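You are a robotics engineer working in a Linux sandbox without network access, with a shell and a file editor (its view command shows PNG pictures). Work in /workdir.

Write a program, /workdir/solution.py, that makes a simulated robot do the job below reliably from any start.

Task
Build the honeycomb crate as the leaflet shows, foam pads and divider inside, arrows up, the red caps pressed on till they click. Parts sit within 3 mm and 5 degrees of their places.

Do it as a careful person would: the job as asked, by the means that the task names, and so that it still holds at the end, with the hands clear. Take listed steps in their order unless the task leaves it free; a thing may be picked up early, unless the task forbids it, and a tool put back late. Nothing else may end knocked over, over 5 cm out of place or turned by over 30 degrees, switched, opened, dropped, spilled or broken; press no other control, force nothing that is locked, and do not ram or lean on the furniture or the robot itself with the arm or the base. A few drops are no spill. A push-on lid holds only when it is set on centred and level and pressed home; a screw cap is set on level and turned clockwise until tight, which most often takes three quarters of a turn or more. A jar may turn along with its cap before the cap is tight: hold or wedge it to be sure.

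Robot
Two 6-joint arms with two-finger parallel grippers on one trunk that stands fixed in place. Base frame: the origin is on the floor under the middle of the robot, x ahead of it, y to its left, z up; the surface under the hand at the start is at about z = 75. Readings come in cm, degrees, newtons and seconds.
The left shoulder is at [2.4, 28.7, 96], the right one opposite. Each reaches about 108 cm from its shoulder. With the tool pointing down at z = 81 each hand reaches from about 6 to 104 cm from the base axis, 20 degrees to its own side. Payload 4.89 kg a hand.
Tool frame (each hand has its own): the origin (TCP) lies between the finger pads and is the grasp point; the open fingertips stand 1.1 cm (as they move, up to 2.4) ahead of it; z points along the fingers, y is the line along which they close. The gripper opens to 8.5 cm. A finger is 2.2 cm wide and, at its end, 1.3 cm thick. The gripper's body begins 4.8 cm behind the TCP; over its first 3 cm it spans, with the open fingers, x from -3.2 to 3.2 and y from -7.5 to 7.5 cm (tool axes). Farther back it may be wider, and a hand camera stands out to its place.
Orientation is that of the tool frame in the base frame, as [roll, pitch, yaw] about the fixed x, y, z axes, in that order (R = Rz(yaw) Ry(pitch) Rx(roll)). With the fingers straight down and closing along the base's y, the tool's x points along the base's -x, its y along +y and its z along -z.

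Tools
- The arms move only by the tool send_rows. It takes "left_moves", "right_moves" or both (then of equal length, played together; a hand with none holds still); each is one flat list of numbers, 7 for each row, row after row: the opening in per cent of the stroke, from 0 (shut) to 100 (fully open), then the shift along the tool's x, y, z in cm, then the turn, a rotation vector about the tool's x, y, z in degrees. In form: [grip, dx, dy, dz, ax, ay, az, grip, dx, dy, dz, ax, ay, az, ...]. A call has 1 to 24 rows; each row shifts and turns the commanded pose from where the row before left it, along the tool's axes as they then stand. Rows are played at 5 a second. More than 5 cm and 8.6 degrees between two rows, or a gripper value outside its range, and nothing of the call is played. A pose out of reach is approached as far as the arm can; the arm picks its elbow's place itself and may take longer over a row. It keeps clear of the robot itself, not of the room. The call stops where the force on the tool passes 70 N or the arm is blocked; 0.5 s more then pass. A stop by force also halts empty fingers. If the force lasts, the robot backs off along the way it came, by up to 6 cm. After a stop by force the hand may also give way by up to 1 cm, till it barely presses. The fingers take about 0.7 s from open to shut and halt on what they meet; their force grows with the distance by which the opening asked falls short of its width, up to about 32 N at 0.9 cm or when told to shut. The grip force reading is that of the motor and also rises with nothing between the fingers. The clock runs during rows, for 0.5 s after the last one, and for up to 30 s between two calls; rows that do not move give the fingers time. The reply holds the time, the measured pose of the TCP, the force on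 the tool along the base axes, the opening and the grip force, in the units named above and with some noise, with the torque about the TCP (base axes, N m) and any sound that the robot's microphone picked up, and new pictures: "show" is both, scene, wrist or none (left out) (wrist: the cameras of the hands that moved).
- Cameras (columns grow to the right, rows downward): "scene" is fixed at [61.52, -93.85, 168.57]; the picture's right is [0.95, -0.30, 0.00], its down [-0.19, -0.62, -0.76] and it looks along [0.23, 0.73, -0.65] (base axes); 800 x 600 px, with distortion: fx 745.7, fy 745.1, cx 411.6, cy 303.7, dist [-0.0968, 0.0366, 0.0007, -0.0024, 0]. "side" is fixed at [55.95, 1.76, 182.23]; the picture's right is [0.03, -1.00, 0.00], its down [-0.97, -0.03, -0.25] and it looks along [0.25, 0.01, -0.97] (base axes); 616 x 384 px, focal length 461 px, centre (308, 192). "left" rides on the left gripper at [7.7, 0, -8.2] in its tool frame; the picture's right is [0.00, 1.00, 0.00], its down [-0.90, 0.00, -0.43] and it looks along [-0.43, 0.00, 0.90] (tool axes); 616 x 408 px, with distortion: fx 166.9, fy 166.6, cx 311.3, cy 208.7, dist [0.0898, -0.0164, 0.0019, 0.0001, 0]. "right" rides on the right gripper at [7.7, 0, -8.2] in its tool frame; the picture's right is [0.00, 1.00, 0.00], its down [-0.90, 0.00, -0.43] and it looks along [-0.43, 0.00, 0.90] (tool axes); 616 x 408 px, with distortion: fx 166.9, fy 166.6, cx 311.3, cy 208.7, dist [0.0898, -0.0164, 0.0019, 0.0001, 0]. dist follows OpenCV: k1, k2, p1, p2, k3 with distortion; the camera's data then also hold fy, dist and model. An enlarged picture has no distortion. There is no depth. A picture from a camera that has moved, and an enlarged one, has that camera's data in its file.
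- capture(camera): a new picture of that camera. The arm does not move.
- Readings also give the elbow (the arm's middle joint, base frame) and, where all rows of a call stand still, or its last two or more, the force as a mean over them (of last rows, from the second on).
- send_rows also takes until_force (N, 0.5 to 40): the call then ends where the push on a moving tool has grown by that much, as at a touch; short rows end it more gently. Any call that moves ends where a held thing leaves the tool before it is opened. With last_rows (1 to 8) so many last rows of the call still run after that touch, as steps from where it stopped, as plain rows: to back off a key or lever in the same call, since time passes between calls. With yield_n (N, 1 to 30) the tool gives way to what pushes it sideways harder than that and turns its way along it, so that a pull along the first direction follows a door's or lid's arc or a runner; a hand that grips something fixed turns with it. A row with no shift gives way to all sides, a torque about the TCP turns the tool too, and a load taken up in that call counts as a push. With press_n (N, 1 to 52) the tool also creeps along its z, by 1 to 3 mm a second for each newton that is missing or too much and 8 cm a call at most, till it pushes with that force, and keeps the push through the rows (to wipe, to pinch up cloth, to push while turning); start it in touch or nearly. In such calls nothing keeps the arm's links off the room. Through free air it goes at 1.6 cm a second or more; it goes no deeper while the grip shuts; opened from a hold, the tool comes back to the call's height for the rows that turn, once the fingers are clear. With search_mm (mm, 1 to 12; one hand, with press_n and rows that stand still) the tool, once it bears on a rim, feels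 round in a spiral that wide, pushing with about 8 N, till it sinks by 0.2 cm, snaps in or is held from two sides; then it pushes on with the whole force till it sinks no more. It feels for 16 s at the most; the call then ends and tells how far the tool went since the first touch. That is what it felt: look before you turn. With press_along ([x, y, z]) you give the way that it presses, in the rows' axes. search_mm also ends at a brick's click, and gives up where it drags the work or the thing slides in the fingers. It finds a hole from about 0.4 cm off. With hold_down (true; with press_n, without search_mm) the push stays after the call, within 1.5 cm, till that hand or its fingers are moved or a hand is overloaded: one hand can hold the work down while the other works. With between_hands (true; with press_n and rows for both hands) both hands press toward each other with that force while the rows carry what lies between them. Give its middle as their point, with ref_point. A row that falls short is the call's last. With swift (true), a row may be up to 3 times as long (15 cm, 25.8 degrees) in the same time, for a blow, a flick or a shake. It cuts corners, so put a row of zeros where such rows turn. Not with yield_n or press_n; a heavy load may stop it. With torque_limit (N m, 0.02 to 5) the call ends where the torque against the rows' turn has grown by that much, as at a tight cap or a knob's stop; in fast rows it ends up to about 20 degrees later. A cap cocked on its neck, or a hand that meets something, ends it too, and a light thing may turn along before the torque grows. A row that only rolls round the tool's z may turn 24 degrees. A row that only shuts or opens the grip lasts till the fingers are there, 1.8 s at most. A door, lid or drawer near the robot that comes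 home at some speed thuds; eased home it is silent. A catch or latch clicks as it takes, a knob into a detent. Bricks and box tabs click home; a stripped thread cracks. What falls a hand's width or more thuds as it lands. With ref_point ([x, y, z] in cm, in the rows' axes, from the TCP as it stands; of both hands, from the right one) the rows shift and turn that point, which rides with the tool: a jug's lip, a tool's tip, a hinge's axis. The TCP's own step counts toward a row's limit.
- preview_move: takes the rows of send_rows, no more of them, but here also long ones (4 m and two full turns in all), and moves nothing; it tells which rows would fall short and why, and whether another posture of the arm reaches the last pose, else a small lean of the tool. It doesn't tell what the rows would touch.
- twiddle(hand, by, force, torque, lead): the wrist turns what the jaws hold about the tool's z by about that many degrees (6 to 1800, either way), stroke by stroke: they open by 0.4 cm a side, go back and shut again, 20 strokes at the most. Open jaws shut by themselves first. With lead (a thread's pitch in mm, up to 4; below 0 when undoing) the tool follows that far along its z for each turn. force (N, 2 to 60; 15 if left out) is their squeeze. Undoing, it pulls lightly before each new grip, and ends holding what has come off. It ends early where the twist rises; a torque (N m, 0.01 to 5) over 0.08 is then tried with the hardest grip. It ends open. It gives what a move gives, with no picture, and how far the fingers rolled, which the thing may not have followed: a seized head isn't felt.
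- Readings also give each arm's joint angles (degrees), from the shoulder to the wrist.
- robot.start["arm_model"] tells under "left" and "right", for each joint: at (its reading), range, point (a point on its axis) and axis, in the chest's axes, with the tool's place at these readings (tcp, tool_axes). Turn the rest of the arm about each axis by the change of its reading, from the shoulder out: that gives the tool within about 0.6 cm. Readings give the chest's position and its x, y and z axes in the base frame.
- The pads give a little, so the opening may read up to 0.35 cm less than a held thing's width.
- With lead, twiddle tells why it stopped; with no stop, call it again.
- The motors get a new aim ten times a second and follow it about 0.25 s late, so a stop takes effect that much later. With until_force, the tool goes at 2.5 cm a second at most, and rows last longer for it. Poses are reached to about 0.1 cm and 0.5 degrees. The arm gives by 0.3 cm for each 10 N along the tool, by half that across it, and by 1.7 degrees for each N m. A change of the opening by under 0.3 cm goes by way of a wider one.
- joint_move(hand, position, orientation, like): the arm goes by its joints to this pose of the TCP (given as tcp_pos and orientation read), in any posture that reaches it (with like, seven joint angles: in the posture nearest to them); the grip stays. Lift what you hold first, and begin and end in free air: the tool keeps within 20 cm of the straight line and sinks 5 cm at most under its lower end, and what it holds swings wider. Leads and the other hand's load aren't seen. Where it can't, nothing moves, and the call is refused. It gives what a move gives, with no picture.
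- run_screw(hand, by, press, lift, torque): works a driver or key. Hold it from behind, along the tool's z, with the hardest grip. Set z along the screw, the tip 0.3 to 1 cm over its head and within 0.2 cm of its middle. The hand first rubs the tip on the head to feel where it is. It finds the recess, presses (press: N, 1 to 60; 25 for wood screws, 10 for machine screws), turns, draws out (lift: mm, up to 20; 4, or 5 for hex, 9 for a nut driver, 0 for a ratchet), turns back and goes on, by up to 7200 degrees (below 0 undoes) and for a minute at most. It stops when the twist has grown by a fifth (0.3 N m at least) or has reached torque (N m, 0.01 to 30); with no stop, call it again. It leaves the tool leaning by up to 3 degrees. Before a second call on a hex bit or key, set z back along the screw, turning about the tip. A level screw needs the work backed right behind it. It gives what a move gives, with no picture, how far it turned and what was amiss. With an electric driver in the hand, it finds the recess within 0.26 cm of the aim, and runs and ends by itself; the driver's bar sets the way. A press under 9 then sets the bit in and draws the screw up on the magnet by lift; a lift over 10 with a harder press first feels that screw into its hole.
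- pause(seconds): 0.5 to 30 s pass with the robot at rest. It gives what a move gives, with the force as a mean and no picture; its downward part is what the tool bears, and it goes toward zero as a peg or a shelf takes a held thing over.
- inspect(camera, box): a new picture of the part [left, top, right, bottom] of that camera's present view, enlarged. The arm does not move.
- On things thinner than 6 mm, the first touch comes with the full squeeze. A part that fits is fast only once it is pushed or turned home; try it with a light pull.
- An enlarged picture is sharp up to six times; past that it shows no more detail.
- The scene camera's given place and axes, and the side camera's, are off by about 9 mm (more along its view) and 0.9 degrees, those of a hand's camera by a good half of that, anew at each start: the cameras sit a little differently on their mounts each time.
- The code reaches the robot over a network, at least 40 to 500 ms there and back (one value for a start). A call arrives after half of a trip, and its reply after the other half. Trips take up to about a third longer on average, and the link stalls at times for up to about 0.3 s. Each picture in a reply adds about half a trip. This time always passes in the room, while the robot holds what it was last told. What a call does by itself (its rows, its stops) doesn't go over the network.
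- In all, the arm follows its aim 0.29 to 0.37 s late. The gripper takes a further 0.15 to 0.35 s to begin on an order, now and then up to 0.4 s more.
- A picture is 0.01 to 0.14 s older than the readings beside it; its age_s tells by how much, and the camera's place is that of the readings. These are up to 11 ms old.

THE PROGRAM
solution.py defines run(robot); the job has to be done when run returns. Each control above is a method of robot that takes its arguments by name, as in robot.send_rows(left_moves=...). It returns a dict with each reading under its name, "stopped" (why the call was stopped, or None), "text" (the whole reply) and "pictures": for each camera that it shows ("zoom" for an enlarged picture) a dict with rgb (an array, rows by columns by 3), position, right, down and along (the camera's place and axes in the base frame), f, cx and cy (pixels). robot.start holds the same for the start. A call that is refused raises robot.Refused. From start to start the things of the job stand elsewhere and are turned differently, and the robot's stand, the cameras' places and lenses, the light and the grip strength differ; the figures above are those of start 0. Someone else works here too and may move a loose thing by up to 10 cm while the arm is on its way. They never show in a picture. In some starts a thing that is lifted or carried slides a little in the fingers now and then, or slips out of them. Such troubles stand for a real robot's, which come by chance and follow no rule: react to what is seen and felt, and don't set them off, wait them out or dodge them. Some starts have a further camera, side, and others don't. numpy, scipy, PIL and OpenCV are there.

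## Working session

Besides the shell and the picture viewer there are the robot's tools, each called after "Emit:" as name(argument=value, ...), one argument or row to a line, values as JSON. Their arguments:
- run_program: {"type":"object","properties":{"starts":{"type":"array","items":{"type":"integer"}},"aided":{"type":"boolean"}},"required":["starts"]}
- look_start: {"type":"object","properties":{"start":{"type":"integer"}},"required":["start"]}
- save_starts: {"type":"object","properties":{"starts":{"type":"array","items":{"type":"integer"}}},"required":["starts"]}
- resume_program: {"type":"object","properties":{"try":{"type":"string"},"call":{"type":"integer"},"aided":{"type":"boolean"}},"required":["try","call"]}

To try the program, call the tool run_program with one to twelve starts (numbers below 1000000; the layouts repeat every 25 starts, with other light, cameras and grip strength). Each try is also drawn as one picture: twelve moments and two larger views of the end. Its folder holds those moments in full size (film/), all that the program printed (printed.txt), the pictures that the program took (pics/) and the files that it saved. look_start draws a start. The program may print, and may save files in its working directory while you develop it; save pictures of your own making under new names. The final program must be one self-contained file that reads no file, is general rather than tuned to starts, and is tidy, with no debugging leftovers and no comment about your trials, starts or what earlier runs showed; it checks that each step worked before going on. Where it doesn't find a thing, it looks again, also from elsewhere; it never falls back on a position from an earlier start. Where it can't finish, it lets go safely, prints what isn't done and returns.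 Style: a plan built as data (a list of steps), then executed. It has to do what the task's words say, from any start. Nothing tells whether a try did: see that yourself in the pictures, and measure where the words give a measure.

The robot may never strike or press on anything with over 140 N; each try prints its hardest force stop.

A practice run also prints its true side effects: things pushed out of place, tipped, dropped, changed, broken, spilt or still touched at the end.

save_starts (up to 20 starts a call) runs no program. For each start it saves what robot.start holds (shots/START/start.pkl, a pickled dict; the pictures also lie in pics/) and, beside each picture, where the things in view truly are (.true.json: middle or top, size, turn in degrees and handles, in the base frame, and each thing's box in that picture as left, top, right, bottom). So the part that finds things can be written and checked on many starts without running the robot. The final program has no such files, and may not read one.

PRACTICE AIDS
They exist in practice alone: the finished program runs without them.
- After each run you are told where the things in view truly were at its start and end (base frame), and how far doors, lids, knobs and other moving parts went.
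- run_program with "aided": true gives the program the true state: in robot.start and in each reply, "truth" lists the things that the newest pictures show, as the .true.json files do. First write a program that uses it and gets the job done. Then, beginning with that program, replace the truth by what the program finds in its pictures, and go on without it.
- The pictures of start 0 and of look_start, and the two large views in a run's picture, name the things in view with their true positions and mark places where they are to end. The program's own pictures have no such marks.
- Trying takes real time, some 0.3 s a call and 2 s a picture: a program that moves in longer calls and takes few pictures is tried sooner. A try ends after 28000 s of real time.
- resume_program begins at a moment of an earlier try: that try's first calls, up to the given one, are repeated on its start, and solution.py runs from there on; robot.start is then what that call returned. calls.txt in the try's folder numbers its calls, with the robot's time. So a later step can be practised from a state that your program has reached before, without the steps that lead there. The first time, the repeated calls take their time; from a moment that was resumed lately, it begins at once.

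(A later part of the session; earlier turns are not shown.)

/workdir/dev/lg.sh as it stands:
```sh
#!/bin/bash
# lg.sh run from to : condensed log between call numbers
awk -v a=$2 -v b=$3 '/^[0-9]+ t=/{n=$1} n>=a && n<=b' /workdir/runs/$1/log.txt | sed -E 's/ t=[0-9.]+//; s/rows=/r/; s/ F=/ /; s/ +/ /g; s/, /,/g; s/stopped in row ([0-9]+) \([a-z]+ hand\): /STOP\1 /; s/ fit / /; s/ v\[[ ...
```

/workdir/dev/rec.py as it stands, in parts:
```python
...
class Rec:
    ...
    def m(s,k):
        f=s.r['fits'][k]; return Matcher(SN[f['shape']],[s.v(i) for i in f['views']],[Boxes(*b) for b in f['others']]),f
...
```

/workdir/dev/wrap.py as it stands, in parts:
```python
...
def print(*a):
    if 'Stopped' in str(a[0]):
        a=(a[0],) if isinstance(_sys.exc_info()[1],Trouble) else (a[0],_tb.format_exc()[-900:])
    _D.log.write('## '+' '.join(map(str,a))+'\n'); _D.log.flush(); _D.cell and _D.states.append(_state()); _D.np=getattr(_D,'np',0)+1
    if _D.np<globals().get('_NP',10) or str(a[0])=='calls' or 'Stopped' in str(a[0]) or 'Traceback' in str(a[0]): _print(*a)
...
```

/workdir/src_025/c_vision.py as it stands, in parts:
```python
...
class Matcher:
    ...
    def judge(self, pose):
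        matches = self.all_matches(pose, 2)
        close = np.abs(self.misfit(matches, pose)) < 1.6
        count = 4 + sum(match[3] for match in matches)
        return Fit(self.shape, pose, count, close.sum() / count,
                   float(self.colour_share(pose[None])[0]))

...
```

```bash
cd /workdir; cat dev/rec.py; cat dev/res.py; cat dev/x1.py; cat dev/fake.py; cat dev/ed.py
```

```text
exec(open('/workdir/dev/t.py').read()); exec(open('/workdir/dev/fake.py').read())
SN={s.name:s for s in (BASE,POST,LID,PAD,CAP,*BOARDS)}
class Rec:
    def __init__(s,d):
        s.d='/workdir/runs/'+d; s.r=pickle.load(open(s.d+'/rec.pkl','rb')); s.c={}
        s.cams={h:Camera(e,b) for h,(e,b) in s.r['cams'].items()}
        s.base=s.r['base']
    def v(s,i):
        if i not in s.c:
            d=s.r['views'][i]; pic=dict(d['pic'],rgb=cv2.imread(f'{s.d}/v{i}.png')[:,:,::-1])
            s.c[i]=View(pic,s.cams[d['side']],d['tool'],Boxes(*d['body'])); t=d['truth'] or []
            s.c[i].truth=t['things'] if isinstance(t,dict) else t
        return s.c[i]
    def m(s,k):
        f=s.r['fits'][k]; return Matcher(SN[f['shape']],[s.v(i) for i in f['views']],[Boxes(*b) for b in f['others']]),f
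    def showfit(s,ks,sc=1,nc=2):
        ims=[];names=[]
        for k in ks:
            m,f=s.m(k)
            for i in range(len(m.views)): ims.append(overlay(m,f['result'],i,sc)); names.append(f"fit{k} v{f['views'][i]}")
        sheet(ims,nc,names=names)
    def showviews(s,ids,nc=3,sc=1):
        sheet([cv2.resize(cv2.imread(f'{s.d}/v{i}.png'),None,fx=sc,fy=sc) for i in ids],nc,names=[f'v{i}' for i in ids])
_w=open('/workdir/dev/wrap.py').read(); _SN=SN; exec(_w[_w.index('def _restore'):_w.index('_D.states=[]')])
def cell_at(R,k,n=0):
    s=R.r['states'][k]; r=Fake(n); c=Builder(r); c.fake=r; r.st.update(s['readings']); c.link.readings=dict(r.st); _restore(c,s)
    c.assigned=[t for t in c.things if t.place is not None]; return c
def states(R): return [(k,s['step'],s['call']) for k,s in enumerate(R.r['states'])]
# res.py RUN CALL|end START [script]: dev build that resumes with the recorded state
import sys,pickle,base64,subprocess,zlib,numpy as np
run,call,n=sys.argv[1:4]
subprocess.run(['/workdir/dev/build.sh'])
r=pickle.load(open(f'/workdir/runs/{run}/rec.pkl','rb'))
s=dict(cams=r['cams'],base=np.array([[0,-1,0,75.2],[1,0,0,4],[0,0,1,80.3],[0,0,0,1.]]),things=[(a,h,h,'loose') for a,p,h,_ in r['things']],step=2) if call=='home' else [s for s in r['states'] if s['call']==int(call)][-1]
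st=pickle.load(open(f'/workdir/shots/{n}/start.pkl','rb'))
keep={'arm_model':st['arm_model'],'pictures':{k:dict(v,rgb=v['rgb'].shape) for k,v in st['pictures'].items() if k in('left','right')}}
blob=base64.b64encode(zlib.compress(pickle.dumps((s,keep))))
open('/workdir/solution.py','a').write(f'''
import base64 as _b64, zlib as _zl
_S,_K=_pk.loads(_zl.decompress(_b64.b64decode({blob!r})))
for _p in _K['pictures'].values(): _p['rgb']=np.full(_p['rgb'],128,np.uint8)
_ci0=Cell.__init__
def _ci2(self,robot):
    robot.start=dict(robot.start,**_K); _ci0(self,robot); _restore(self,_S)
Cell.__init__=_ci2
del PLAN[:_S['step']]
'''+(open(sys.argv[4]).read() if len(sys.argv)>4 else ''))
_NP=99
def _tr(c,h,name,quiet=False):
    c.picture(h,np.zeros((0,3))); t=_D.truth; t=t['things'] if isinstance(t,dict) else t
    t=[x for x in t if x['name']==name and (x['tilt']>5 or 'wall' not in name)]
    if not quiet: print([(x['centre'],x['yaw'],x['tilt']) for x in t])
    return t
def _script(robot):
    c=Builder(robot); L,R=c.hands
    for h in c.hands: c.park(h)
    lid=[t for t in c.things if t.shape is LID][0]
    corner=min((apply(lid.pose,(x*12.5,y*9.2,0)) for x,y in SIGNS),key=lambda p:p[0]+p[1])
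    b=unit((lid.pose[:3,0]*np.sign(lid.pose[:3,0]@(lid.middle-corner))+lid.pose[:3,1]*np.sign(lid.pose[:3,1]@(lid.middle-corner))))
    tool=shift(*(corner+1.5*b))@shift(z=0.3+fingertip(4.5))@leaning(heading(b),0)
    c.travel(L,shift(z=4)@tool,7.0); L.feel(tool); L.settle(tool); print(L.pose[:3,3]-tool[:3,3]); _tr(c,L,'crate lid')
    for w in (5.0,4.6,0):
        L.set_grip(w); print('corner grip',w,'width',L.opening,L.force, c.link.readings['left_gripper_force'])
    L.move(L.pose); print(L.opening); _tr(c,L,'crate lid')
    L.feel(shift(z=2)@L.pose,force=15); print('lifted',L.opening,L.force); _tr(c,L,'crate lid')
    L.feel(shift(z=-2)@L.pose); L.set_grip(7.5); L.feel(shift(z=5)@L.pose); _tr(c,L,'crate lid')
# kinematic stand-in for planning tests
class Fake:
    def __init__(s,n=0):
        s.start=pickle.load(open(f'/workdir/shots/{n}/start.pkl','rb')); s.st=dict(s.start); s.st['text']=''; s.st['stopped']=None; s.n=0
    def put(s,h,p,o,w=8.5):
        s.st[h+'_tcp_pos']=list(p); s.st[h+'_orientation']=list(o); s.st[h+'_width']=w
    def send_rows(s,**kw):
        s.n+=1
        for h in ('left','right'):
            if h+'_moves' in kw:
                T=tool_of(s.st,h)
                for r in np.reshape(kw[h+'_moves'],(-1,7)): T=T@twist(r[1:])
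                w=r[0]*8.5/100
                s.put(h,T[:3,3],Rotation.from_matrix(T[:3,:3]).as_euler('xyz',degrees=True),max(w,getattr(s,'width',{}).get(h,0)))
        return dict(s.st)
import json
SH={'corner post':POST,'corner cap':CAP,'foam pad':PAD,'crate lid':LID,'white divider':DIVIDER,'long wall':LONG_WALL,'short wall':SHORT_WALL}
def truthlist(n):
    out=[]
    for f in glob.glob(f'/workdir/shots/{n}/pics/*.true.json'):
        d=json.load(open(f)); d=d['things'] if isinstance(d,dict) else d
        for t in d:
            if not any(t['name']==u['name'] and np.linalg.norm(np.subtract(t['centre'],u['centre']))<.5 for u in out): out.append(t)
    return out
def truecell(n,cls=None):
    r=Fake(n); c=(cls or Builder)(r); b=shift(75.2,4,80.3)@turn(z=90); c.base=Thing(BASE,b,b,'built'); c.fake=r
    for t in truthlist(n):
        sh=SH[t['name']]
        if sh in (POST,*BOARDS): continue
        p=shift(*t['centre'][:2],75)@turn(z=t['yaw']); c.things.append(Thing(sh,p,p))
    for y,a in ((-30.5,180),(-25.5,90),(-20.5,0),(-15.5,-90)):
        p=shift(90,y,75.8)@turn(z=a); c.things.append(Thing(POST,p,p))
    for x,sh in ((66.4,SHORT_WALL),(69.7,SHORT_WALL),(73,DIVIDER),(76.3,LONG_WALL),(79.6,LONG_WALL)):
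        p=shift(x,-24.5,75.8)@turn(z=90); c.things.append(Thing(sh,p,p))
    c.add_fixtures()
    return c
CORN=[((-1,-1),0),((1,-1),90),((1,1),180),((-1,1),270)]
PLACES=[(PAD,shift(0,-3.7)),(PAD,shift(0,3.7))]+[(POST,shift(x*10.5,y*7.2)@turn(z=a)) for (x,y),a in CORN]+[(DIVIDER,shift())]+[(LONG_WALL,shift(0,y)) for y in (-7.2,7.2)]+[(SHORT_WALL,shift(x)@turn(z=90)) for x in (10.5,-10.5)]+[(LID,shift(z=9.95))]+[(CAP,shift(x*10.5,y*7.2,11.45)) for (x,y),a in CORN]
def sub(f,a,b):
    f='/workdir/'+f; s=open(f).read(); assert s.count(a)==1,(f,a,s.count(a)); open(f,'w').write(s.replace(a,b))
def cut(f,a,b,new):
    f='/workdir/'+f; s=open(f).read(); assert s.count(a)==1,(f,a,s.count(a)); i=s.index(a); j=s.index(b,i+1) if b else len(s); open(f,'w').write(s[:i]+new+s[j:])
```

```bash
cd /workdir; dev/lg.sh 027_start40 580 600 170; echo ......; dev/lg.sh 027_start43 597 612 170; echo ....; dev/lg.sh 027_start47 873 884 170
```

```text
580 L r8 10 [82.12,-6.47,97.62] [179.2,10.4,150.2] w=4.6 [0.1 0.1 0.5] 
 fit302 cap [ 82.53 -6.42 91.7 0. 0. -89.91] e=0.85 c=0.73 err [ 0.13 -0.02 -0.1 ] tilt 0.0/0
 fit303 cap [ 82.52 -6.4 91.65 -2.87 1.44 -89.95] e=0.93 c=0.73 err [ 0.16 -0.02 -0.15] tilt 3.2/0
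 fit304 cap [ 82.52 -6.4 91.65 -2.84 1.35 -89.65] e=0.92 c=0.73 err [ 0.17 -0.02 -0.15] tilt 3.1/0
== 22 look over the crate
583 R r3 [55.57,-15.62,112.55] [-179.3,35.5,-133.8] w=8.52 [0.6 0.8 0.5] 
584 L r7 [72.22,3.99,101.85] [-179.9,24.6,180.0] w=8.49 [-0.3 0.3 0.3] 
586 L r20 [72.95,7.72,101.37] [-179.3,-0.2,-59.7] w=8.49 [ 0.5 0.3 -0.4] 
588 L r24 [70.59,8.2,100.75] [-173.3,33.9,163.9] w=8.49 [-0.9 -0.8 -0.5] 
589 L r3 [70.22,8.22,100.69] [179.6,36.3,139.8] w=8.49 [-0.5 0.3 0. ] 
 fit305 base [75.24 4.01 80.25 0. 0. 90.25] e=0.96 c=0.75 
 fit306 pad [78.94 3.95 80.25 -0.05 0.02 89.8 ] e=0.00 c=0.00 err [ 0.04 -0.05 -0.08] tilt 0.1/0
 fit307 pad [71.69 3.98 80.26 0.13 0.04 90.33] e=0.00 c=0.00 err [ 0.09 -0.02 -0.07] tilt 0.1/0
 fit308 post [ 68.01 14.55 80.16 -0.13 -0.13 -89.35] e=0.84 c=0.38 err [ 0.08 0.02 -0.09] tilt 0.2/0
 fit309 post [ 82.82 14.67 80.47 -0.65 0.92 179.47] e=0.00 c=0.00 err [ 0.26 -0.04 0.2 ] tilt 1.1/0
 fit310 post [68.1 -6.4 80.15 0.76 -0.22 -0.35] e=0.84 c=0.27 err [ 0.03 -0.04 -0.09] tilt 0.8/0
 fit311 post [82.54 -6.42 80.29 -0. -0.2 89.86] e=0.00 c=0.00 err [ 0.09 -0.09 0.05] tilt 0.2/0
 fit312 divider [75.23 4.11 80.28 0.04 0.17 90.51] e=0.00 c=0.00 err [ 0.03 -0.18 0.03] tilt 0.2/0
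 fit313 long wall [82.48 4.16 80.25 0. -0.05 90.2 ] e=0.00 c=0.00 err [-0.02 0.05 -0.08] tilt 0.1/0
 fit314 long wall [67.81 3.84 81.38 -0.1 0.77 90.03] e=0.50 c=0.87 err [-0.2 -0.09 1.05] tilt 0.8/0
 fit315 short wall [75.26 14.57 80.25 0.03 0. 0.35] e=0.00 c=0.00 err [ 0.06 -0.03 -0.08] tilt 0.0/0
 fit316 short wall [75.43 -6.49 80.25 0. -0. 0.32] e=0.00 c=0.00 err [ 0.23 -0.09 -0.07] tilt 0.0/0
 fit317 lid [75.25 4.02 90.24 0.28 0.04 90.18] e=0.92 c=0.96 err [ 0.06 -0.07 -0.01] tilt 0.3/0
 fit318 cap [68.02 14.51 91.78 -0.26 -0.53 -0.5 ] e=0.92 c=0.71 err [ 0.02 -0.09 -0.02] tilt 0.6/0
 fit319 cap [ 82.36 14.56 91.82 -0.82 0.21 -14.1 ] e=0.96 c=0.73 err [-0.03 -0.03 0.02] tilt 0.8/0
 fit320 cap [ 68.1 -6.49 91.83 -0.79 -0.19 -15.14] e=0.91 c=0.69 err [0.1 0.02 0.03] tilt 0.8/0
 fit321 cap [ 82.58 -6.48 91.74 1.13 -0.89 -88.82] e=0.92 c=0.79 err [ 0.16 -0.07 -0.06] tilt 1.4/0
591 R r3 [55.58,-15.65,112.71] [-179.5,35.5,-134.1] w=8.52 [-0.1 -0.4 -0.8] 
592 L r15 [71.31,7.07,110.83] [-179.8,0.5,-140.2] w=8.49 [0.3 0.6 0.1] 
594 L r23 [68.47,7.04,111.16] [179.5,23.8,79.8] w=8.49 [0. 0.1 0.4] 
596 L r11 [65.72,6.22,111.12] [179.4,24.3,139.6] w=8.49 [1.7 0.3 0. ] 
598 L r20 [67.39,1.26,111.29] [-179.0,24.4,-99.7] w=8.49 [-0.3 0.4 0.1] 
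 fit322 long wall [67.53 3.49 81.97 -6.11 -0.48 90.23] e=0.57 c=0.96 err [-1. -0.55 1.62] tilt 6.1/0
 fit323 long wall [67.52 4.23 81.98 -6.09 -0.64 90.23] e=0.56 c=0.96 err [-1.01 0.18 1.63] tilt 6.1/0
 fit324 discover long wall [ 66.87 -8.96 79.33 1.1 15.29 -84.18] e=0.83 c=0.89 err [ -1.09 -14.27 -1.17] tilt 15.3/0
 fit325 discover long wall [ 66.33 -7.16 79.44 -0.18 -11.61 97.65] e=0.78 c=0.88 err [ -1.55 -12.16 -0.99] tilt 11.6/0
 fit326 discover long wall [65.33 -9.73 75.75 0. 0. 91.06] e=0.81 c=0.80 err [ -2.67 -13.73 -4.57] tilt 0.0/0
 fit327 discover long wall [65.27 -8.4 75.75 0. 0. 90.42] e=0.82 c=0.77 err [ -2.73 -12.4 -4.57] tilt 0.0/0
600 L r20 [55.62,23.62,112.47] [179.3,35.7,134.6] w=8.49 [0.3 0.1 0.2] 
......
597 L r8 10 [82.1,-6.26,97.64] [-179.6,9.9,151.0] w=4.6 [-0.2 0.5 0.7] 
 fit305 cap [ 82.44 -6.38 91.71 0. 0. -59.86] e=0.85 c=0.70 err [ 0.04 0.02 -0.09] tilt 0.0/0
 fit306 cap [ 82.38 -6.34 91.78 -0.98 2.44 -59.91] e=0.94 c=0.74 err [ 0.01 0.03 -0.02] tilt 2.6/0
 fit307 cap [ 82.38 -6.34 91.78 -1.05 2.39 -59.55] e=0.94 c=0.74 err [ 0.01 0.03 -0.02] tilt 2.6/0
== 22 look over the crate
600 L r7 [72.12,4.12,101.78] [179.9,23.5,-179.8] w=8.49 [-0.4 0.1 0.6] 
602 L r17 [74.39,-0.28,101.31] [-179.6,0.1,80.2] w=8.49 [-0.2 0. 0.4] 
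604 L r12 [70.08,8.24,100.95] [179.9,35.6,140.1] w=8.52 [-0.5 0.3 -0.4] 
 fit308 base [75.12 4.18 80.26 0. 0. 90.21] e=0.95 c=0.75 
 fit309 pad [78.84 4.16 80.26 -0.02 0.01 90.4 ] e=0.00 c=0.00 err [-0.06 0.07 -0.06] tilt 0.0/0
 fit310 pad [71.34 4.18 80.26 0.14 0.06 90.2 ] e=0.00 c=0.00 err [-0.06 0.08 -0.06] tilt 0.2/0
 fit311 post [ 67.92 14.65 80.19 0.63 0.56 -89.81] e=0.75 c=0.50 err [-0.1 0.04 -0.06] tilt 0.8/0
 fit312 post [ 82.36 14.8 80.26 -0.1 -0.06 -179.72] e=0.00 c=0.00 err [0.02 0.23 0.01] tilt 0.1/0
 fit313 post [68.01 -6.33 80.3 0.97 0.11 0.69] e=0.87 c=0.25 err [0.07 0.02 0.05] tilt 1.0/0
 fit314 post [82.32 -6.25 80.27 -0.01 0.01 90.54] e=0.00 c=0.00 err [-0.03 0.09 0.02] tilt 0.0/0
 fit315 divider [75.22 4.13 80.25 -0.08 0.1 90.31] e=0.00 c=0.00 err [ 0.02 0.04 -0. ] tilt 0.1/0
 fit316 long wall [82.26 4.27 80.26 -0.01 0.04 90.62] e=0.00 c=0.00 err [-0.04 0.18 -0.07] tilt 0.0/0
 fit317 long wall [67.58 4.21 82.09 -0.42 -1.14 90.3 ] e=0.25 c=0.95 err [-0.46 0.01 1.77] tilt 1.2/0
 fit318 short wall [75.04 14.65 80.25 -0.07 0.04 0.18] e=0.00 c=0.00 err [-0.05 0.06 -0.08] tilt 0.1/0
 fit319 short wall [75.14 -6.3 80.27 0.03 -0.06 0.39] e=0.00 c=0.00 err [-0.06 0.19 -0.06] tilt 0.1/0
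 fit320 lid [75.11 4.05 90.21 0.07 -0.1 89.93] e=0.91 c=0.97 err [ 0.02 -0.05 -0.04] tilt 0.1/0
 fit321 cap [ 67.95 14.58 91.77 -0.96 -0.89 -15.69] e=0.89 c=0.70 err [ 0.04 -0.01 -0.03] tilt 1.3/0
 fit322 cap [82.31 14.62 91.74 0.51 0.77 1.12] e=0.91 c=0.71 err [ 0.02 0.02 -0.06] tilt 0.9/0
 fit323 cap [68.01 -6.39 91.73 -0.03 -0.07 1.18] e=0.96 c=0.75 err [ 0.01 0.11 -0.07] tilt 0.1/0
 fit324 cap [ 82.43 -6.38 91.76 1.84 -1.96 -59.93] e=0.83 c=0.69 err [-0.01 0.03 -0.04] tilt 2.7/0
606 L r8 [71.22,1.34,110.84] [-180.0,-0.6,140.3] w=8.48 [-0.2 0.6 0.2] 
608 L r14 [65.58,2.33,111.19] [179.8,24.1,-140.0] w=8.48 [0.4 0. 0.3] 
610 L r24 [68.93,6.15,111.11] [-179.9,23.8,80.2] w=8.48 [-0.3 0. 0.1] 
611 L r3 [69.37,6.75,111.18] [-179.9,24.0,60.4] w=8.51 [0.3 0.3 0.6] 
....
873 L r7 10 [81.94,-6.3,97.6] [-180.0,10.3,149.8] w=4.66 [ 0.1 0.7 -0.1] 
 fit432 cap [ 82.28 -6.45 91.76 0. 0. -60.05] e=0.80 c=0.65 err [-0.02 -0.05 -0.04] tilt 0.0/0
 fit433 cap [ 82.23 -6.43 91.78 -2.28 2.56 -60.12] e=0.92 c=0.69 err [-0.02 -0.05 -0.02] tilt 3.4/0
 fit434 cap [ 82.23 -6.43 91.78 -2.44 2.47 -60.27] e=0.92 c=0.69 err [-0.02 -0.05 -0.02] tilt 3.5/0
== 22 look over the crate
876 L r7 [72.32,4.06,102.17] [-179.9,24.3,179.9] w=8.52 [-0.2 -0.1 0.8] 
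878 L r20 [72.89,7.78,101.23] [180.0,0.0,-60.1] w=8.52 [-1.1 -0.8 0.8] 
880 L r24 [70.37,8.19,100.79] [-173.1,33.3,163.8] w=8.52 [-0.7 0.3 0.1] 
881 L r3 [69.98,8.31,100.69] [179.7,36.0,139.8] w=8.52 [-0.3 0.6 0.6] 
 fit435 base [75.08 4.07 80.31 0. 0. 90.02] e=0.97 c=0.75 
 fit436 pad [78.76 4.11 80.27 0.16 -0.07 90.02] e=0.00 c=0.00 err [-0.04 0.01 -0.05] tilt 0.2/0
 fit437 pad [71.5 4.15 80.3 -0.05 -0.04 90.01] e=0.00 c=0.00 err [-0.01 0.05 -0.02] tilt 0.1/0
 fit438 post [ 67.94 14.13 80.32 -0.23 -0.46 -90.94] e=0.64 c=0.25 err [ 0.01 -0.38 0.08] tilt 0.5/0
 fit439 post [ 82.65 14.17 80.49 -0.72 0.86 179.13] e=0.17 c=0.00 err [ 0.29 -0.45 0.23] tilt 1.1/0
 fit440 post [67.9 -6.44 80.47 -1.26 -0.6 0.56] e=0.74 c=0.08 err [-0.12 0.16 0.21] tilt 1.4/0
 fit441 post [82.37 -6.39 80.31 0.02 -0.05 90.5 ] e=0.00 c=0.00 err [0.12 0.05 0.07] tilt 0.1/0
 fit442 divider [75.15 4.16 80.34 -0.06 0.12 90.28] e=0.00 c=0.00 err [ 0.05 -0.03 0.09] tilt 0.1/0
 fit443 long wall [82.25 4.06 80.32 0.02 -0.01 89.59] e=0.00 c=0.00 err [-0.05 -0.04 -0.01] tilt 0.0/0
 fit444 long wall [67.86 3.79 80.35 -0.04 0.9 89.7 ] e=0.89 c=0.67 err [-0.04 -0.13 0.02] tilt 0.9/0
 fit445 short wall [ 75.14 14.46 80.29 -0.08 0.14 179.96] e=0.00 c=0.00 err [ 0.03 -0.14 -0.04] tilt 0.2/0
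 fit446 short wall [75.11 -6.51 80.27 -0.13 -0.09 -0.79] e=0.00 c=0.00 err [ 0. 0.01 -0.06] tilt 0.2/0
 fit447 lid [75.12 4.02 90.24 -0.07 0.1 90.23] e=0.94 c=0.96 err [ 0.02 0.03 -0.01] tilt 0.1/0
 fit448 cap [ 67.94 14.54 91.74 -1.08 0.55 -15.76] e=0.93 c=0.76 err [ 0.06 -0.05 -0.06] tilt 1.2/0
 fit449 cap [ 82.32 14.53 91.76 0.47 0.65 -15.94] e=0.95 c=0.75 err [ 0.02 -0.08 -0.04] tilt 0.8/0
 fit450 cap [67.94 -6.47 91.76 1.57 -0.56 -1.02] e=0.96 c=0.80 err [ 0.03 -0.1 -0.04] tilt 1.7/0
 fit451 cap [ 82.3 -6.5 91.74 0.93 0.61 -60.59] e=0.90 c=0.71 err [-0.01 -0.12 -0.06] tilt 1.1/0
## The crate is built.
883 L r13 [52.27,32.04,108.33] [-180.0,0.2,-180.0] w=8.52 [-0.7 -0.6 -0.2] 
884 R r11 [52.12,-32.13,108.2] [-179.9,0.1,-179.9] w=8.53 [-0.2 -0.3 -0.2] 
## calls 884 pictures 246 cpu 181 clock 1912.0 wall 1281 threads 2
```

```bash
cd /workdir; dev/lg.sh 027_start48 288 327 170
```

```text
288 R r3 8 [82.15,14.09,89.0] [-179.9,-19.8,-0.3] w=3.07 [-0.7 -4.1 7. ] 
289 R r1 [82.14,14.09,89.01] [-180.0,-19.8,-0.2] w=4.78 [0. 0.2 0.5] 
290 R r17 10 [82.08,14.01,97.0] [-179.4,-19.9,-0.4] w=4.78 [-0.8 -0.1 0.8] 
 fit146 post [ 82.39 14.6 80.3 0. 0. 179.66] e=0.93 c=0.91 err [ 0.03 -0.05 0.05] tilt 0.0/0
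 fit147 post [ 82.37 14.61 80.23 -0.14 -0.06 179.56] e=0.94 c=0.90 err [ 0.03 -0.05 -0.02] tilt 0.2/0
 fit148 post [ 82.38 14.61 80.23 -0.13 -0.06 179.56] e=0.94 c=0.90 err [ 0.03 -0.05 -0.02] tilt 0.1/0
== 7 set a corner post
293 R r16 [90.47,-20.5,92.81] [-180.0,0.8,-90.1] w=4.78 [-0.8 -0.6 0.5] 
 fit149 post [ 89.94 -20.5 75.8 0. 0. 0.64] e=0.94 c=0.91 err [-0.02 0.06 0.05] tilt 0.0/0
 fit150 post [ 89.94 -20.5 75.8 0. 0. 0.64] e=0.94 c=0.91 err [-0.02 0.06 0.05] tilt 0.0/0
 fit151 post [ 89.95 -20.51 75.8 0. 0. 90.48] e=0.79 c=0.72 err [-1.11 0.04 0.05] tilt 0.0/0
 fit152 post [ 89.95 -20.5 75.8 0. 0. -179.27] e=0.55 c=0.44 err [-1.09 -1.06 0.05] tilt 0.0/0
 fit153 post [ 89.94 -20.48 75.8 0. 0. -89.04] e=0.64 c=0.87 err [-0. -1.02 0.05] tilt 0.0/0
295 R r1 6 [90.47,-20.49,93.03] [-179.9,0.7,-89.5] w=4.78 [-0.7 0.2 0.7] 
296 R r17 6 [90.46,-20.41,84.7] [-180.0,0.7,-89.5] w=4.78 [ 0.6 -0.3 0. ] 
297 R r1 6 [90.46,-20.5,84.53] [-179.9,0.7,-89.6] w=4.78 [ 0.5 -0.3 -0.8] 
298 R r1 [90.45,-20.47,84.55] [-179.9,0.7,-89.5] w=3.1 [-0.5 -0.1 0.9] 
299 R r6 20 [90.4,-20.6,87.52] [-179.7,1.2,-89.6] w=3.1 [ 0.3 0. -0.9] 
300 R r15 [71.79,-8.65,97.39] [-179.9,0.8,-90.2] w=0.01 [ 1.1 -0.6 -2.1] STOP15 the held thing L the tool; the commanded pose is now the measured one ['heard: thud']
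## #300 R [71.79,-8.65,97.39] [ 1.1 -0.6 -2.1] STOP15 the held thing L the tool; the comm ['heard: thud']
## the post slipped out of the fingers; trying again
301 R r11 [74.64,-5.78,105.69] [179.8,0.3,-140.1] w=8.53 [-0.7 0. -0.8] 
303 R r17 [68.8,-2.78,104.9] [179.7,24.0,120.1] w=8.53 [0.9 0.4 0.2] 
305 R r24 [73.53,-11.34,104.86] [-179.7,24.1,-94.6] w=8.53 [0.7 0.5 0.1] 
306 R r5 [74.76,-13.29,104.84] [-179.4,24.1,-59.8] w=8.53 [ 0.1 -0.1 0.4] 
308 R r24 [73.38,-9.7,105.39] [-178.6,-14.5,159.2] w=8.53 [-0.1 0. 0.6] 
309 R r15 [72.42,-7.01,105.71] [179.8,11.8,59.9] w=8.53 [-0.5 0.4 -0.8] 
 fit154 post [71.34 -8.65 89.95 -9.37 9.54 3.62] e=0.41 c=0.03 err [ 4.3 -21.08 9.35] tilt 13.3/0
 fit155 post [68.13 -6.01 81.69 -8.72 5.8 -8.44] e=0.22 c=0.00 err [ 1.01 -18.8 1.2 ] tilt 10.5/0
 fit156 discover post [ 84.39 -10.19 76.7 -177.36 -84.5 6.45] e=0.85 c=0.97 err [ 0.07 -0.02 -0.26] tilt 95.5/95
 fit157 discover post [ 94.21 -8.63 75.74 84.55 0.09 -81.14] e=0.82 c=0.96 err [-2.6 -0.44 -0.01] tilt 84.6/95
 fit158 discover post [ 85.2 -9.49 75.8 0. 0. -87.11] e=0.42 c=0.66 err [-4.92 -0.32 5.25] tilt 0.0/95
311 R r20 [91.67,-9.77,99.83] [-180.0,12.3,179.9] w=8.53 [ 0. 0.4 -0.6] 
312 R r13 10 [91.67,-9.78,93.9] [-180.0,12.4,179.9] w=8.53 [-0.9 -0.3 0.5] 
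314 R r5 [91.66,-9.45,93.88] [-179.9,12.3,-159.9] w=8.53 [0.5 0.6 0.1] 
316 R r5 [89.34,-10.28,100.33] [-179.9,12.4,-159.9] w=8.53 [ 1. -0.2 -0.3] 
 fit159 post [ 84.36 -10.14 76.85 -177.41 -84.47 6.44] e=0.94 c=0.95 err [ 0.04 0.01 -0.12] tilt 95.5/95
 fit160 post [ 84.38 -10.14 76. -171.02 -90. 0. ] e=0.81 c=0.96 err [ 0.03 0.01 -0.35] tilt 90.0/95
 fit161 post [ 84.39 -10.14 76.7 -177.36 -84.5 6.41] e=0.93 c=0.95 err [ 0.07 0.02 -0.26] tilt 95.5/95
 fit162 post [ 84.36 -10.15 76.83 -95.52 0.53 -81.01] e=0.93 c=0.94 err [-0.07 0. -1.24] tilt 95.5/95
 fit163 post [ 84.36 -10.14 76.84 173.27 84.44 -177.73] e=0.83 c=0.88 err [-0.24 1.1 -1.22] tilt 95.5/95
 fit164 post [ 84.36 -10.13 76.85 95.52 -0.63 98.98] e=0.89 c=0.77 err [-0.13 1.11 -0.11] tilt 95.5/95
318 R r15 [55.61,-15.67,112.6] [-179.6,35.4,-134.7] w=8.53 [-0.3 0.1 0.2] 
319 L r14 [79.26,2.71,101.31] [179.8,-0.4,160.2] w=8.52 [ 0.2 -0.8 -0.1] 
321 L r14 [75.6,7.04,101.94] [-179.8,24.0,80.2] w=8.52 [-0.1 0.1 -0.5] 
323 L r24 [75.12,5.65,101.86] [176.5,-12.2,-139.6] w=8.52 [-0.2 0.4 -0.3] 
324 L r12 [74.77,4.68,101.93] [180.0,12.0,-59.5] w=8.52 [-0.3 -0.2 -0.2] 
 fit165 base [75.18 4.07 80.3 0. 0. 90.06] e=0.95 c=0.95 
 fit166 pad [78.96 3.91 80.32 -0.28 0.17 89.36] e=0.97 c=0.98 err [ 0.05 0.02 -0. ] tilt 0.3/0
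 fit167 pad [78.95 3.91 80.3 0. 0. 89.37] e=0.97 c=0.98 err [ 0.05 0.01 -0.02] tilt 0.0/0
 fit168 pad [71.74 4.28 80.33 -1.08 0.2 89.94] e=0.97 c=0.98 err [ 0.02 -0.01 0. ] tilt 1.1/0
 fit169 pad [71.71 4.28 80.3 0. 0. 89.91] e=0.97 c=0.98 err [ 0.01 -0.02 -0.02] tilt 0.0/0
 fit170 post [ 67.95 14.6 80.39 -0.11 -0.01 -89.77] e=0.88 c=0.73 err [ 0.01 -0.05 0.14] tilt 0.1/0
 fit171 post [ 82.35 14.61 80.39 -0.02 0.03 179.31] e=0.89 c=0.71 err [-0.01 -0.04 0.14] tilt 0.0/0
## no hand can get at the post; trying again
## no hand can get at the post; trying again
## no hand can get at the post; trying again
## no hand can get at the post; trying again
## no hand can get at the post; trying again
## no hand can get at the post; trying again
## Stopped: no hand can get at the post. Not done:
326 L r20 [51.93,32.02,108.22] [-179.8,-0.2,-179.8] w=8.52 [ 0. 0.8 -0.6] 
327 R r11 [51.87,-31.86,107.96] [-180.0,0.4,-180.0] w=8.53 [-0.4 0.2 1. ] 
## calls 327 pictures 99 cpu 69 clock 679.9 wall 494 threads 2
```

View /workdir/runs/027_start48/film.png

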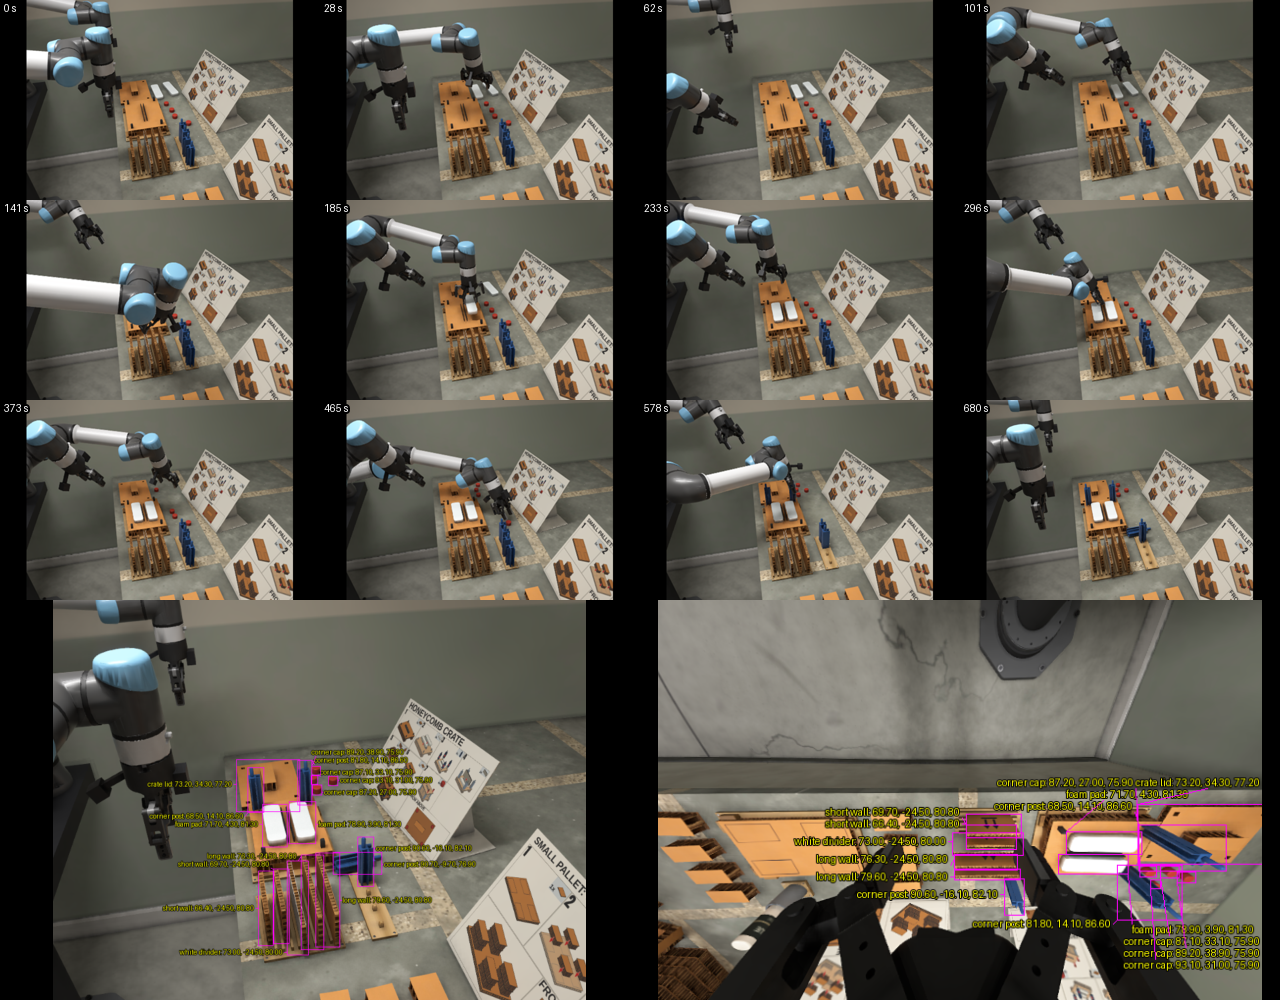

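```bash
cd /workdir; cat > /tmp/q1.py <<'E'
exec(open('/workdir/dev/rec.py').read())
for run,k in (('027_start40',314),('027_start43',317)):
    R=Rec(run); m,f=R.m(k); j=m.judge(f['pose']); print(run,j.count,j.edges,j.colour)
E
python3 /tmp/q1.py; dev/lg.sh 027_start47 448 667 150 | grep -v '^[0-9]* [LR] r' | head -70
```

```text
027_start40 80 0.925 0.7777777777777778
027_start43 69 0.6521739130434783 0.8
 fit213 base [75.11 4.09 80.31 0. 0. 90.02] e=0.94 c=0.80 
 fit214 pad [78.94 4.05 80.11 -0.74 0.47 90.16] e=0.93 c=0.93 err [ 0.03 -0.04 -0.22] tilt 0.9/0
 fit215 pad [78.95 4.12 80.31 0. 0. 90.06] e=0.93 c=0.93 err [ 0.05 0.02 -0.01] tilt 0.0/0
 fit216 pad [71.66 4.1 80.17 -5.33 0.4 90.38] e=0.97 c=0.95 err [ 0.07 0.01 -0.16] tilt 5.3/0
 fit217 pad [71.53 4.13 80.31 0. 0. 90.41] e=0.95 c=0.95 err [ 0.03 0.03 -0.01] tilt 0.0/0
 fit218 post [ 67.81 14.57 80.2 -0.68 -0.18 -90.68] e=0.89 c=0.51 err [-0.07 -0.07 -0.06] tilt 0.7/0
 fit219 post [ 82.36 14.64 80.18 -0.16 0.14 177.69] e=0.83 c=0.66 err [ 0.07 -0. -0.08] tilt 0.2/0
 fit220 post [67.77 -6.52 80.04 0.07 0.51 -5.86] e=0.84 c=0.79 err [-0.07 -0.24 -0.22] tilt 0.5/0
 fit221 post [82.39 -6.51 80.2 -0.29 0.45 91.47] e=0.84 c=0.82 err [ 0.09 -0.03 -0.05] tilt 0.5/0
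 fit222 divider [75.03 4.17 80.1 1.39 0.28 90.18] e=0.92 c=0.76 err [ 0.03 -0.01 -0.15] tilt 1.4/0
 fit223 divider [75.11 4.19 80.31 0. 0. 90.11] e=0.90 c=0.73 err [ 0.01 -0.01 0.06] tilt 0.0/0
 fit224 long wall [82.29 4.19 80.15 -0.75 -0.26 90.27] e=0.97 c=0.91 err [ 0.03 -0.04 -0.18] tilt 0.8/0
 fit225 long wall [67.95 4.06 79.94 0.07 -0.02 90.08] e=0.97 c=0.97 err [-0.04 -0.14 -0.39] tilt 0.1/0
== 14 slide in a short wall
 fit226 short wall [ 75.99 -22.82 75.81 0. 0. 89.9 ] e=0.72 c=0.70 err [ 6.29 1.68 -0.01] tilt 0.0/0
 fit227 short wall [ 75.36 -23.47 75.81 0. 0. 88.93] e=0.71 c=0.91 err [ 5.66 1.03 -0.01] tilt 0.0/0
 fit228 short wall [ 75.99 -23.47 75.81 0. 0. 89.91] e=0.75 c=0.78 err [ 6.29 1.03 -0.01] tilt 0.0/0
## the short wall is not where it was; trying again
 fit229 short wall [ 76.05 -22.67 74.73 -7.13 -5.74 92.72] e=0.56 c=0.87 err [ 5.76 1.31 -1.16] tilt 9.1/0
 fit230 short wall [ 74.92 12.9 79.71 14.83 -6.36 -172.4 ] e=0.24 c=0.33 err [ 5.58 38.73 3.69] tilt 16.1/0
 fit231 discover short wall [ 66.42 -24.51 75.76 0.47 0.37 89.98] e=0.91 c=0.95 err [ 0.06 0.02 -0.06] tilt 0.6/0
 fit232 discover short wall [ 66.42 -24.51 75.76 0.47 0.37 89.97] e=0.91 c=0.95 err [ 0.06 0.02 -0.06] tilt 0.6/0
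 fit233 discover short wall [ 66.49 -24.44 75.81 0. 0. 89.87] e=0.88 c=0.95 err [ 0.09 0.06 -0.01] tilt 0.0/0
 fit234 discover short wall [ 66.49 -24.44 75.81 0. 0. 89.87] e=0.88 c=0.95 err [ 0.09 0.06 -0.01] tilt 0.0/0
 fit235 short wall [ 66.26 -24.43 75.59 -0.48 -0.17 -90.12] e=0.92 c=0.95 err [-0.1 0.08 -0.23] tilt 0.5/0
 fit236 short wall [ 66.35 -24.46 75.01 0. 0. -90.1 ] e=0.77 c=0.95 err [-0.05 0.04 -0.81] tilt 0.0/0
 fit237 short wall [ 66.26 -24.53 75.29 -0.55 -0.99 -90.11] e=0.76 c=0.95 err [-0.09 0.05 -0.53] tilt 1.1/0
 fit238 short wall [ 66.35 -24.46 75.01 0. 0. -90.11] e=0.77 c=0.95 err [-0.05 0.04 -0.81] tilt 0.0/0
 fit239 short wall [ 75.87 -21.85 75.04 -3.4 -4.93 89.3 ] e=0.63 c=0.91 err [ 5.87 2.23 -0.81] tilt 6.0/0
 fit240 short wall [ 76.54 12.58 82.46 10.51 -0.09 -172.79] e=0.53 c=0.50 err [ 6.73 37.98 6.55] tilt 10.5/0
 fit241 discover short wall [ 66.39 -24.48 75.79 -0.52 -0.23 -90.14] e=0.87 c=0.93 err [ 0.04 0.04 -0.03] tilt 0.6/0
 fit242 discover short wall [ 66.39 -24.47 75.79 -0.51 -0.31 -90.08] e=0.88 c=0.92 err [ 0.04 0.05 -0.04] tilt 0.6/0
 fit243 discover short wall [ 66.48 -24.44 75.81 0. 0. 89.78] e=0.88 c=0.91 err [ 0.08 0.06 -0.01] tilt 0.0/0
 fit244 discover short wall [ 66.48 -24.44 75.81 0. 0. 89.78] e=0.88 c=0.91 err [ 0.08 0.06 -0.01] tilt 0.0/0
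 fit245 short wall [ 66.29 -24.4 75.9 -0.96 0.19 -90.03] e=0.84 c=0.94 err [-0.03 0.09 0.07] tilt 1.0/0
 fit246 short wall [ 66.38 -24.4 75.01 0. -0. -90.03] e=0.76 c=0.95 err [-0.02 0.1 -0.81] tilt 0.0/0
 fit247 short wall [ 66.34 -24.44 75.79 -0.51 -0.31 -90.08] e=0.83 c=0.95 err [-0.02 0.08 -0.04] tilt 0.6/0
 fit248 short wall [ 66.39 -24.41 75.01 0. -0. -90.03] e=0.76 c=0.95 err [-0.01 0.09 -0.81] tilt 0.0/0
 fit249 short wall [ 75.86 -22.68 74.89 -1.76 -7.06 92.07] e=0.49 c=0.92 err [ 6.03 1.21 -0.97] tilt 7.3/0
 fit250 short wall [ 76.81 14.81 80.91 6.67 9.41 -172.35] e=0.30 c=0.36 err [ 6.23 39.77 4.98] tilt 11.5/0
 fit251 discover short wall [ 66.42 -24.56 75.73 -0.15 -0.15 -90.17] e=0.89 c=0.93 err [ 0.04 -0.05 -0.09] tilt 0.2/0
 fit252 discover short wall [ 66.42 -24.56 75.74 0.17 0.07 89.83] e=0.89 c=0.93 err [ 0.04 -0.05 -0.08] tilt 0.2/0
 fit253 discover short wall [ 66.44 -24.55 75.81 0. 0. 89.83] e=0.93 c=0.93 err [ 0.04 -0.05 -0.01] tilt 0.0/0
 fit254 discover short wall [ 66.45 -24.54 75.81 0. 0. 89.89] e=0.92 c=0.93 err [ 0.05 -0.04 -0.01] tilt 0.0/0
 fit255 short wall [ 66.4 -24.53 75.69 -0.03 -0.03 89.85] e=0.89 c=0.96 err [ 0. -0.03 -0.13] tilt 0.0/0
 fit256 short wall [ 66.45 -24.54 75.01 0. 0. 90.21] e=0.70 c=0.96 err [ 0.05 -0.04 -0.81] tilt 0.0/0
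 fit257 short wall [ 66.41 -24.53 75.81 0. 0. 90.07] e=0.86 c=0.96 err [ 0.01 -0.03 -0.01] tilt 0.0/0
 fit258 short wall [ 66.45 -24.55 75.01 0. 0. 90.31] e=0.70 c=0.96 err [ 0.05 -0.05 -0.81] tilt 0.0/0
 fit259 short wall [ 76.43 -22.29 75.54 3.44 -2.25 91.69] e=0.48 c=0.88 err [ 7.03 2.03 -0.3 ] tilt 4.1/0
 fit260 short wall [ 74.05 13.02 80.17 8.52 0.23 177.05] e=0.43 c=0.27 err [ 4.37 38.26 4.29] tilt 8.5/0
 fit261 discover short wall [ 69.75 -24.51 75.78 0.02 -0.01 90.26] e=0.96 c=0.91 err [ 0.06 -0.01 -0.04] tilt 0.0/0
 fit262 discover short wall [ 69.75 -24.51 75.78 0.02 -0.01 90.25] e=0.96 c=0.91 err [ 0.06 -0.01 -0.04] tilt 0.0/0
 fit263 discover short wall [ 69.77 -24.51 75.81 0. 0. 90.28] e=0.94 c=0.93 err [ 0.07 -0.01 -0.01] tilt 0.0/0
 fit264 discover short wall [ 69.99 -24.5 75.81 0. 0. 92.64] e=0.65 c=0.97 err [ 0.29 -0. -0.01] tilt 0.0/0
 fit265 short wall [ 75.58 -23.25 76.37 7.51 6.06 90.93] e=0.56 c=0.86 err [6.52 1.78 0.47] tilt 9.6/0
 fit266 short wall [ 75.11 14.53 80.26 0.44 0.46 179.93] e=0.00 c=0.00 err [ 5.37 39.06 4.44] tilt 0.6/0
 fit267 discover short wall [ 66.63 -24.44 75.6 -1.39 -0.22 89.8 ] e=0.91 c=0.96 err [ 0.11 0.04 -0.22] tilt 1.4/0
 fit268 discover short wall [ 66.63 -24.44 75.6 -1.39 -0.22 89.8 ] e=0.91 c=0.96 err [ 0.11 0.04 -0.22] tilt 1.4/0
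 fit269 discover short wall [ 69.81 -24.52 75.81 0. 0. 89.61] e=0.92 c=0.92 err [ 0.11 -0.02 -0.01] tilt 0.0/0
 fit270 discover short wall [ 66.5 -24.52 75.81 0. 0. 88.75] e=0.85 c=0.90 err [ 0.1 -0.02 -0.01] tilt 0.0/0
 fit271 short wall [ 66.34 -24.41 75.73 0.33 -0.01 90.31] e=0.87 c=0.95 err [-0.04 0.09 -0.09] tilt 0.3/0
 fit272 short wall [ 66.43 -24.48 75.01 -0. 0. 90.58] e=0.70 c=0.97 err [ 0.03 0.02 -0.81] tilt 0.0/0
 fit273 short wall [ 67.17 -24.64 75.64 -4.63 0.33 90.01] e=0.67 c=0.92 err [ 0.37 -0.11 -0.2 ] tilt 4.6/0
 fit274 short wall [ 66.42 -24.48 75.01 -0. 0. 90.58] e=0.69 c=0.97 err [ 0.02 0.02 -0.81] tilt 0.0/0
 fit275 short wall [ 77.62 -21.28 76.46 -6.8 -9.6 81.1 ] e=0.50 c=0.82 err [7.21 2.5 0.53] tilt 11.7/0
 fit276 short wall [ 74.06 14.41 80.21 -1.9 0.06 179.25] e=0.65 c=0.57 err [ 4.36 38.75 4.38] tilt 1.9/0
 fit277 discover short wall [ 83.81 6.33 80.35 8.93 0.19 -89.9 ] e=0.83 c=0.96 err [13.34 30.81 4.46] tilt 8.9/0
 fit278 discover short wall [ 83.81 6.25 80.35 8.93 0.19 -89.9 ] e=0.82 c=0.96 err [13.34 30.73 4.46] tilt 8.9/0
 fit279 discover short wall [ 85.46 -8.08 75.81 0. 0. 101.65] e=0.47 c=0.67 err [15.76 16.42 -0.01] tilt 0.0/0
## the short wall is not to be found; trying again
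```

```bash
cd /workdir; dev/lg.sh 027_start47 32 118 150 | grep -v '^[0-9]* [LR] r' | grep -E 'wall|divider' | cut -c1-130 | head -60; cat > /tmp/q1.py <<'E'
exec(open('/workdir/dev/rec.py').read())
R=Rec('027_start47')
for n,p,h,s in R.r['states'][2]['things']:
    if 'wall' in n or 'div' in n: print(n,p[:3,3])
E
python3 /tmp/q1.py
```

```text
 fit21 discover long wall [ 75.99 18.12 85.76 180. 0. -0.96] e=0.52 c=0.69 err [-0.31 42.62 -0.01] tilt 180.0/0
 fit22 discover divider [74.96 18.29 75.81 0. 0. -1.76] e=0.46 c=0.68 err [ 1.96 42.79 0.06] tilt 0.0/0
 fit31 discover divider [109.38 22.28 75.81 0. 0. 38.93] e=0.55 c=0.71 err [36.38 46.78 0.06] tilt 0.0/0
 fit40 discover long wall [ 79.56 -24.48 75.81 0. 0. 90.06] e=0.84 c=0.88 err [-0.04 0.02 -0.01] tilt 0.0/0
 fit41 discover long wall [ 79.56 -24.48 75.81 0. 0. 90.06] e=0.84 c=0.88 err [-0.04 0.02 -0.01] tilt 0.0/0
 fit42 discover long wall [ 76.29 -24.51 75.81 0. 0. 89.68] e=0.83 c=0.87 err [-0.01 -0.01 -0.01] tilt 0.0/0
 fit43 discover long wall [ 76.29 -24.51 75.81 0. 0. 89.68] e=0.83 c=0.87 err [-0.01 -0.01 -0.01] tilt 0.0/0
 fit44 discover divider [ 73.2 -24.5 75.81 0. 0. 89.89] e=0.80 c=0.56 err [0.2 0. 0.06] tilt 0.0/0
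 fit45 discover divider [ 73.2 -24.5 75.81 0. 0. 89.9 ] e=0.80 c=0.56 err [0.2 0. 0.06] tilt 0.0/0
 fit46 divider [ 73.44 -24.49 75.95 -2.04 -0.1 89.89] e=0.86 c=0.64 err [0.29 0. 0.2 ] tilt 2.0/0
 fit47 divider [ 72.93 -24.48 75.01 0. 0. 90.11] e=0.78 c=0.67 err [-0.07 0.02 -0.74] tilt 0.0/0
 fit48 divider [ 73.1 -24.72 75.81 0. 0. 89.67] e=0.72 c=0.63 err [ 0.1 -0.22 0.06] tilt 0.0/0
 fit49 divider [ 72.93 -24.48 75.01 0. 0. 90.11] e=0.78 c=0.67 err [-0.07 0.02 -0.74] tilt 0.0/0
 fit50 discover divider [ 72.87 -24.28 75.81 0. 0. 89.89] e=0.85 c=0.50 err [-0.13 0.22 0.06] tilt 0.0/0
 fit51 discover divider [ 72.87 -24.28 75.81 0. 0. 89.91] e=0.84 c=0.51 err [-0.13 0.22 0.06] tilt 0.0/0
 fit52 divider [ 72.55 -24.59 75.86 3.86 0.45 90.08] e=0.88 c=0.67 err [-0.16 -0.06 0.1 ] tilt 3.9/0
 fit53 divider [ 73.05 -24.51 75.01 0. 0. 89.86] e=0.77 c=0.71 err [ 0.05 -0.01 -0.74] tilt 0.0/0
 fit54 divider [ 73.08 -24.51 75.81 0. 0. 89.8 ] e=0.86 c=0.63 err [ 0.08 -0.01 0.06] tilt 0.0/0
 fit55 divider [ 73.05 -24.51 75.01 0. 0. 89.86] e=0.76 c=0.71 err [ 0.05 -0.01 -0.74] tilt 0.0/0
 fit56 discover divider [114.18 20.61 75.81 0. 0. 4.49] e=0.47 c=0.76 err [41.18 45.11 0.06] tilt 0.0/0
 fit57 discover divider [76.31 17.49 75.81 0. 0. 2.11] e=0.44 c=0.67 err [ 3.31 41.99 0.06] tilt 0.0/0
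 fit58 discover divider [ 72.91 -24.44 75.81 0. 0. 90.07] e=0.90 c=0.65 err [-0.09 0.06 0.06] tilt 0.0/0
 fit59 discover divider [ 72.91 -24.44 75.81 0. 0. 90.06] e=0.89 c=0.65 err [-0.09 0.06 0.06] tilt 0.0/0
 fit60 discover short wall [ 69.76 -24.46 75.81 0. 0. 89.78] e=0.89 c=0.96 err [ 0.06 0.04 -0.01] tilt 0.0/0
 fit61 discover short wall [ 69.76 -24.46 75.81 0. 0. 89.75] e=0.88 c=0.96 err [ 0.06 0.04 -0.01] tilt 0.0/0
 fit62 discover short wall [ 77.18 -22.51 75.81 0. 0. 90.23] e=0.74 c=0.90 err [ 7.48 1.99 -0.01] tilt 0.0/0
 fit63 discover short wall [ 77.18 -22.48 75.81 0. 0. 90.28] e=0.73 c=0.90 err [ 7.48 2.02 -0.01] tilt 0.0/0
 fit64 short wall [ 76.57 -23.64 76.83 -1.55 7.09 89.66] e=0.91 c=0.92 err [6.74 1.47 0.96] tilt 7.3/0
 fit65 short wall [ 75.45 -21.87 75.01 0. -0. 83.19] e=0.56 c=0.92 err [ 5.75 2.63 -0.81] tilt 0.0/0
 fit66 short wall [ 76.35 -22.54 75.81 0. 0. 89.46] e=0.89 c=0.92 err [ 6.65 1.96 -0.01] tilt 0.0/0
 fit67 short wall [ 76.35 -22.69 75.81 0. 0. 89.42] e=0.89 c=0.93 err [ 6.65 1.81 -0.01] tilt 0.0/0
long wall [ 79.559 -24.483  75.813]
long wall [ 76.295 -24.506  75.813]
divider [ 72.914 -24.438  75.813]
short wall [ 69.757 -24.457  75.813]
short wall [ 76.354 -22.544  75.813]
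```

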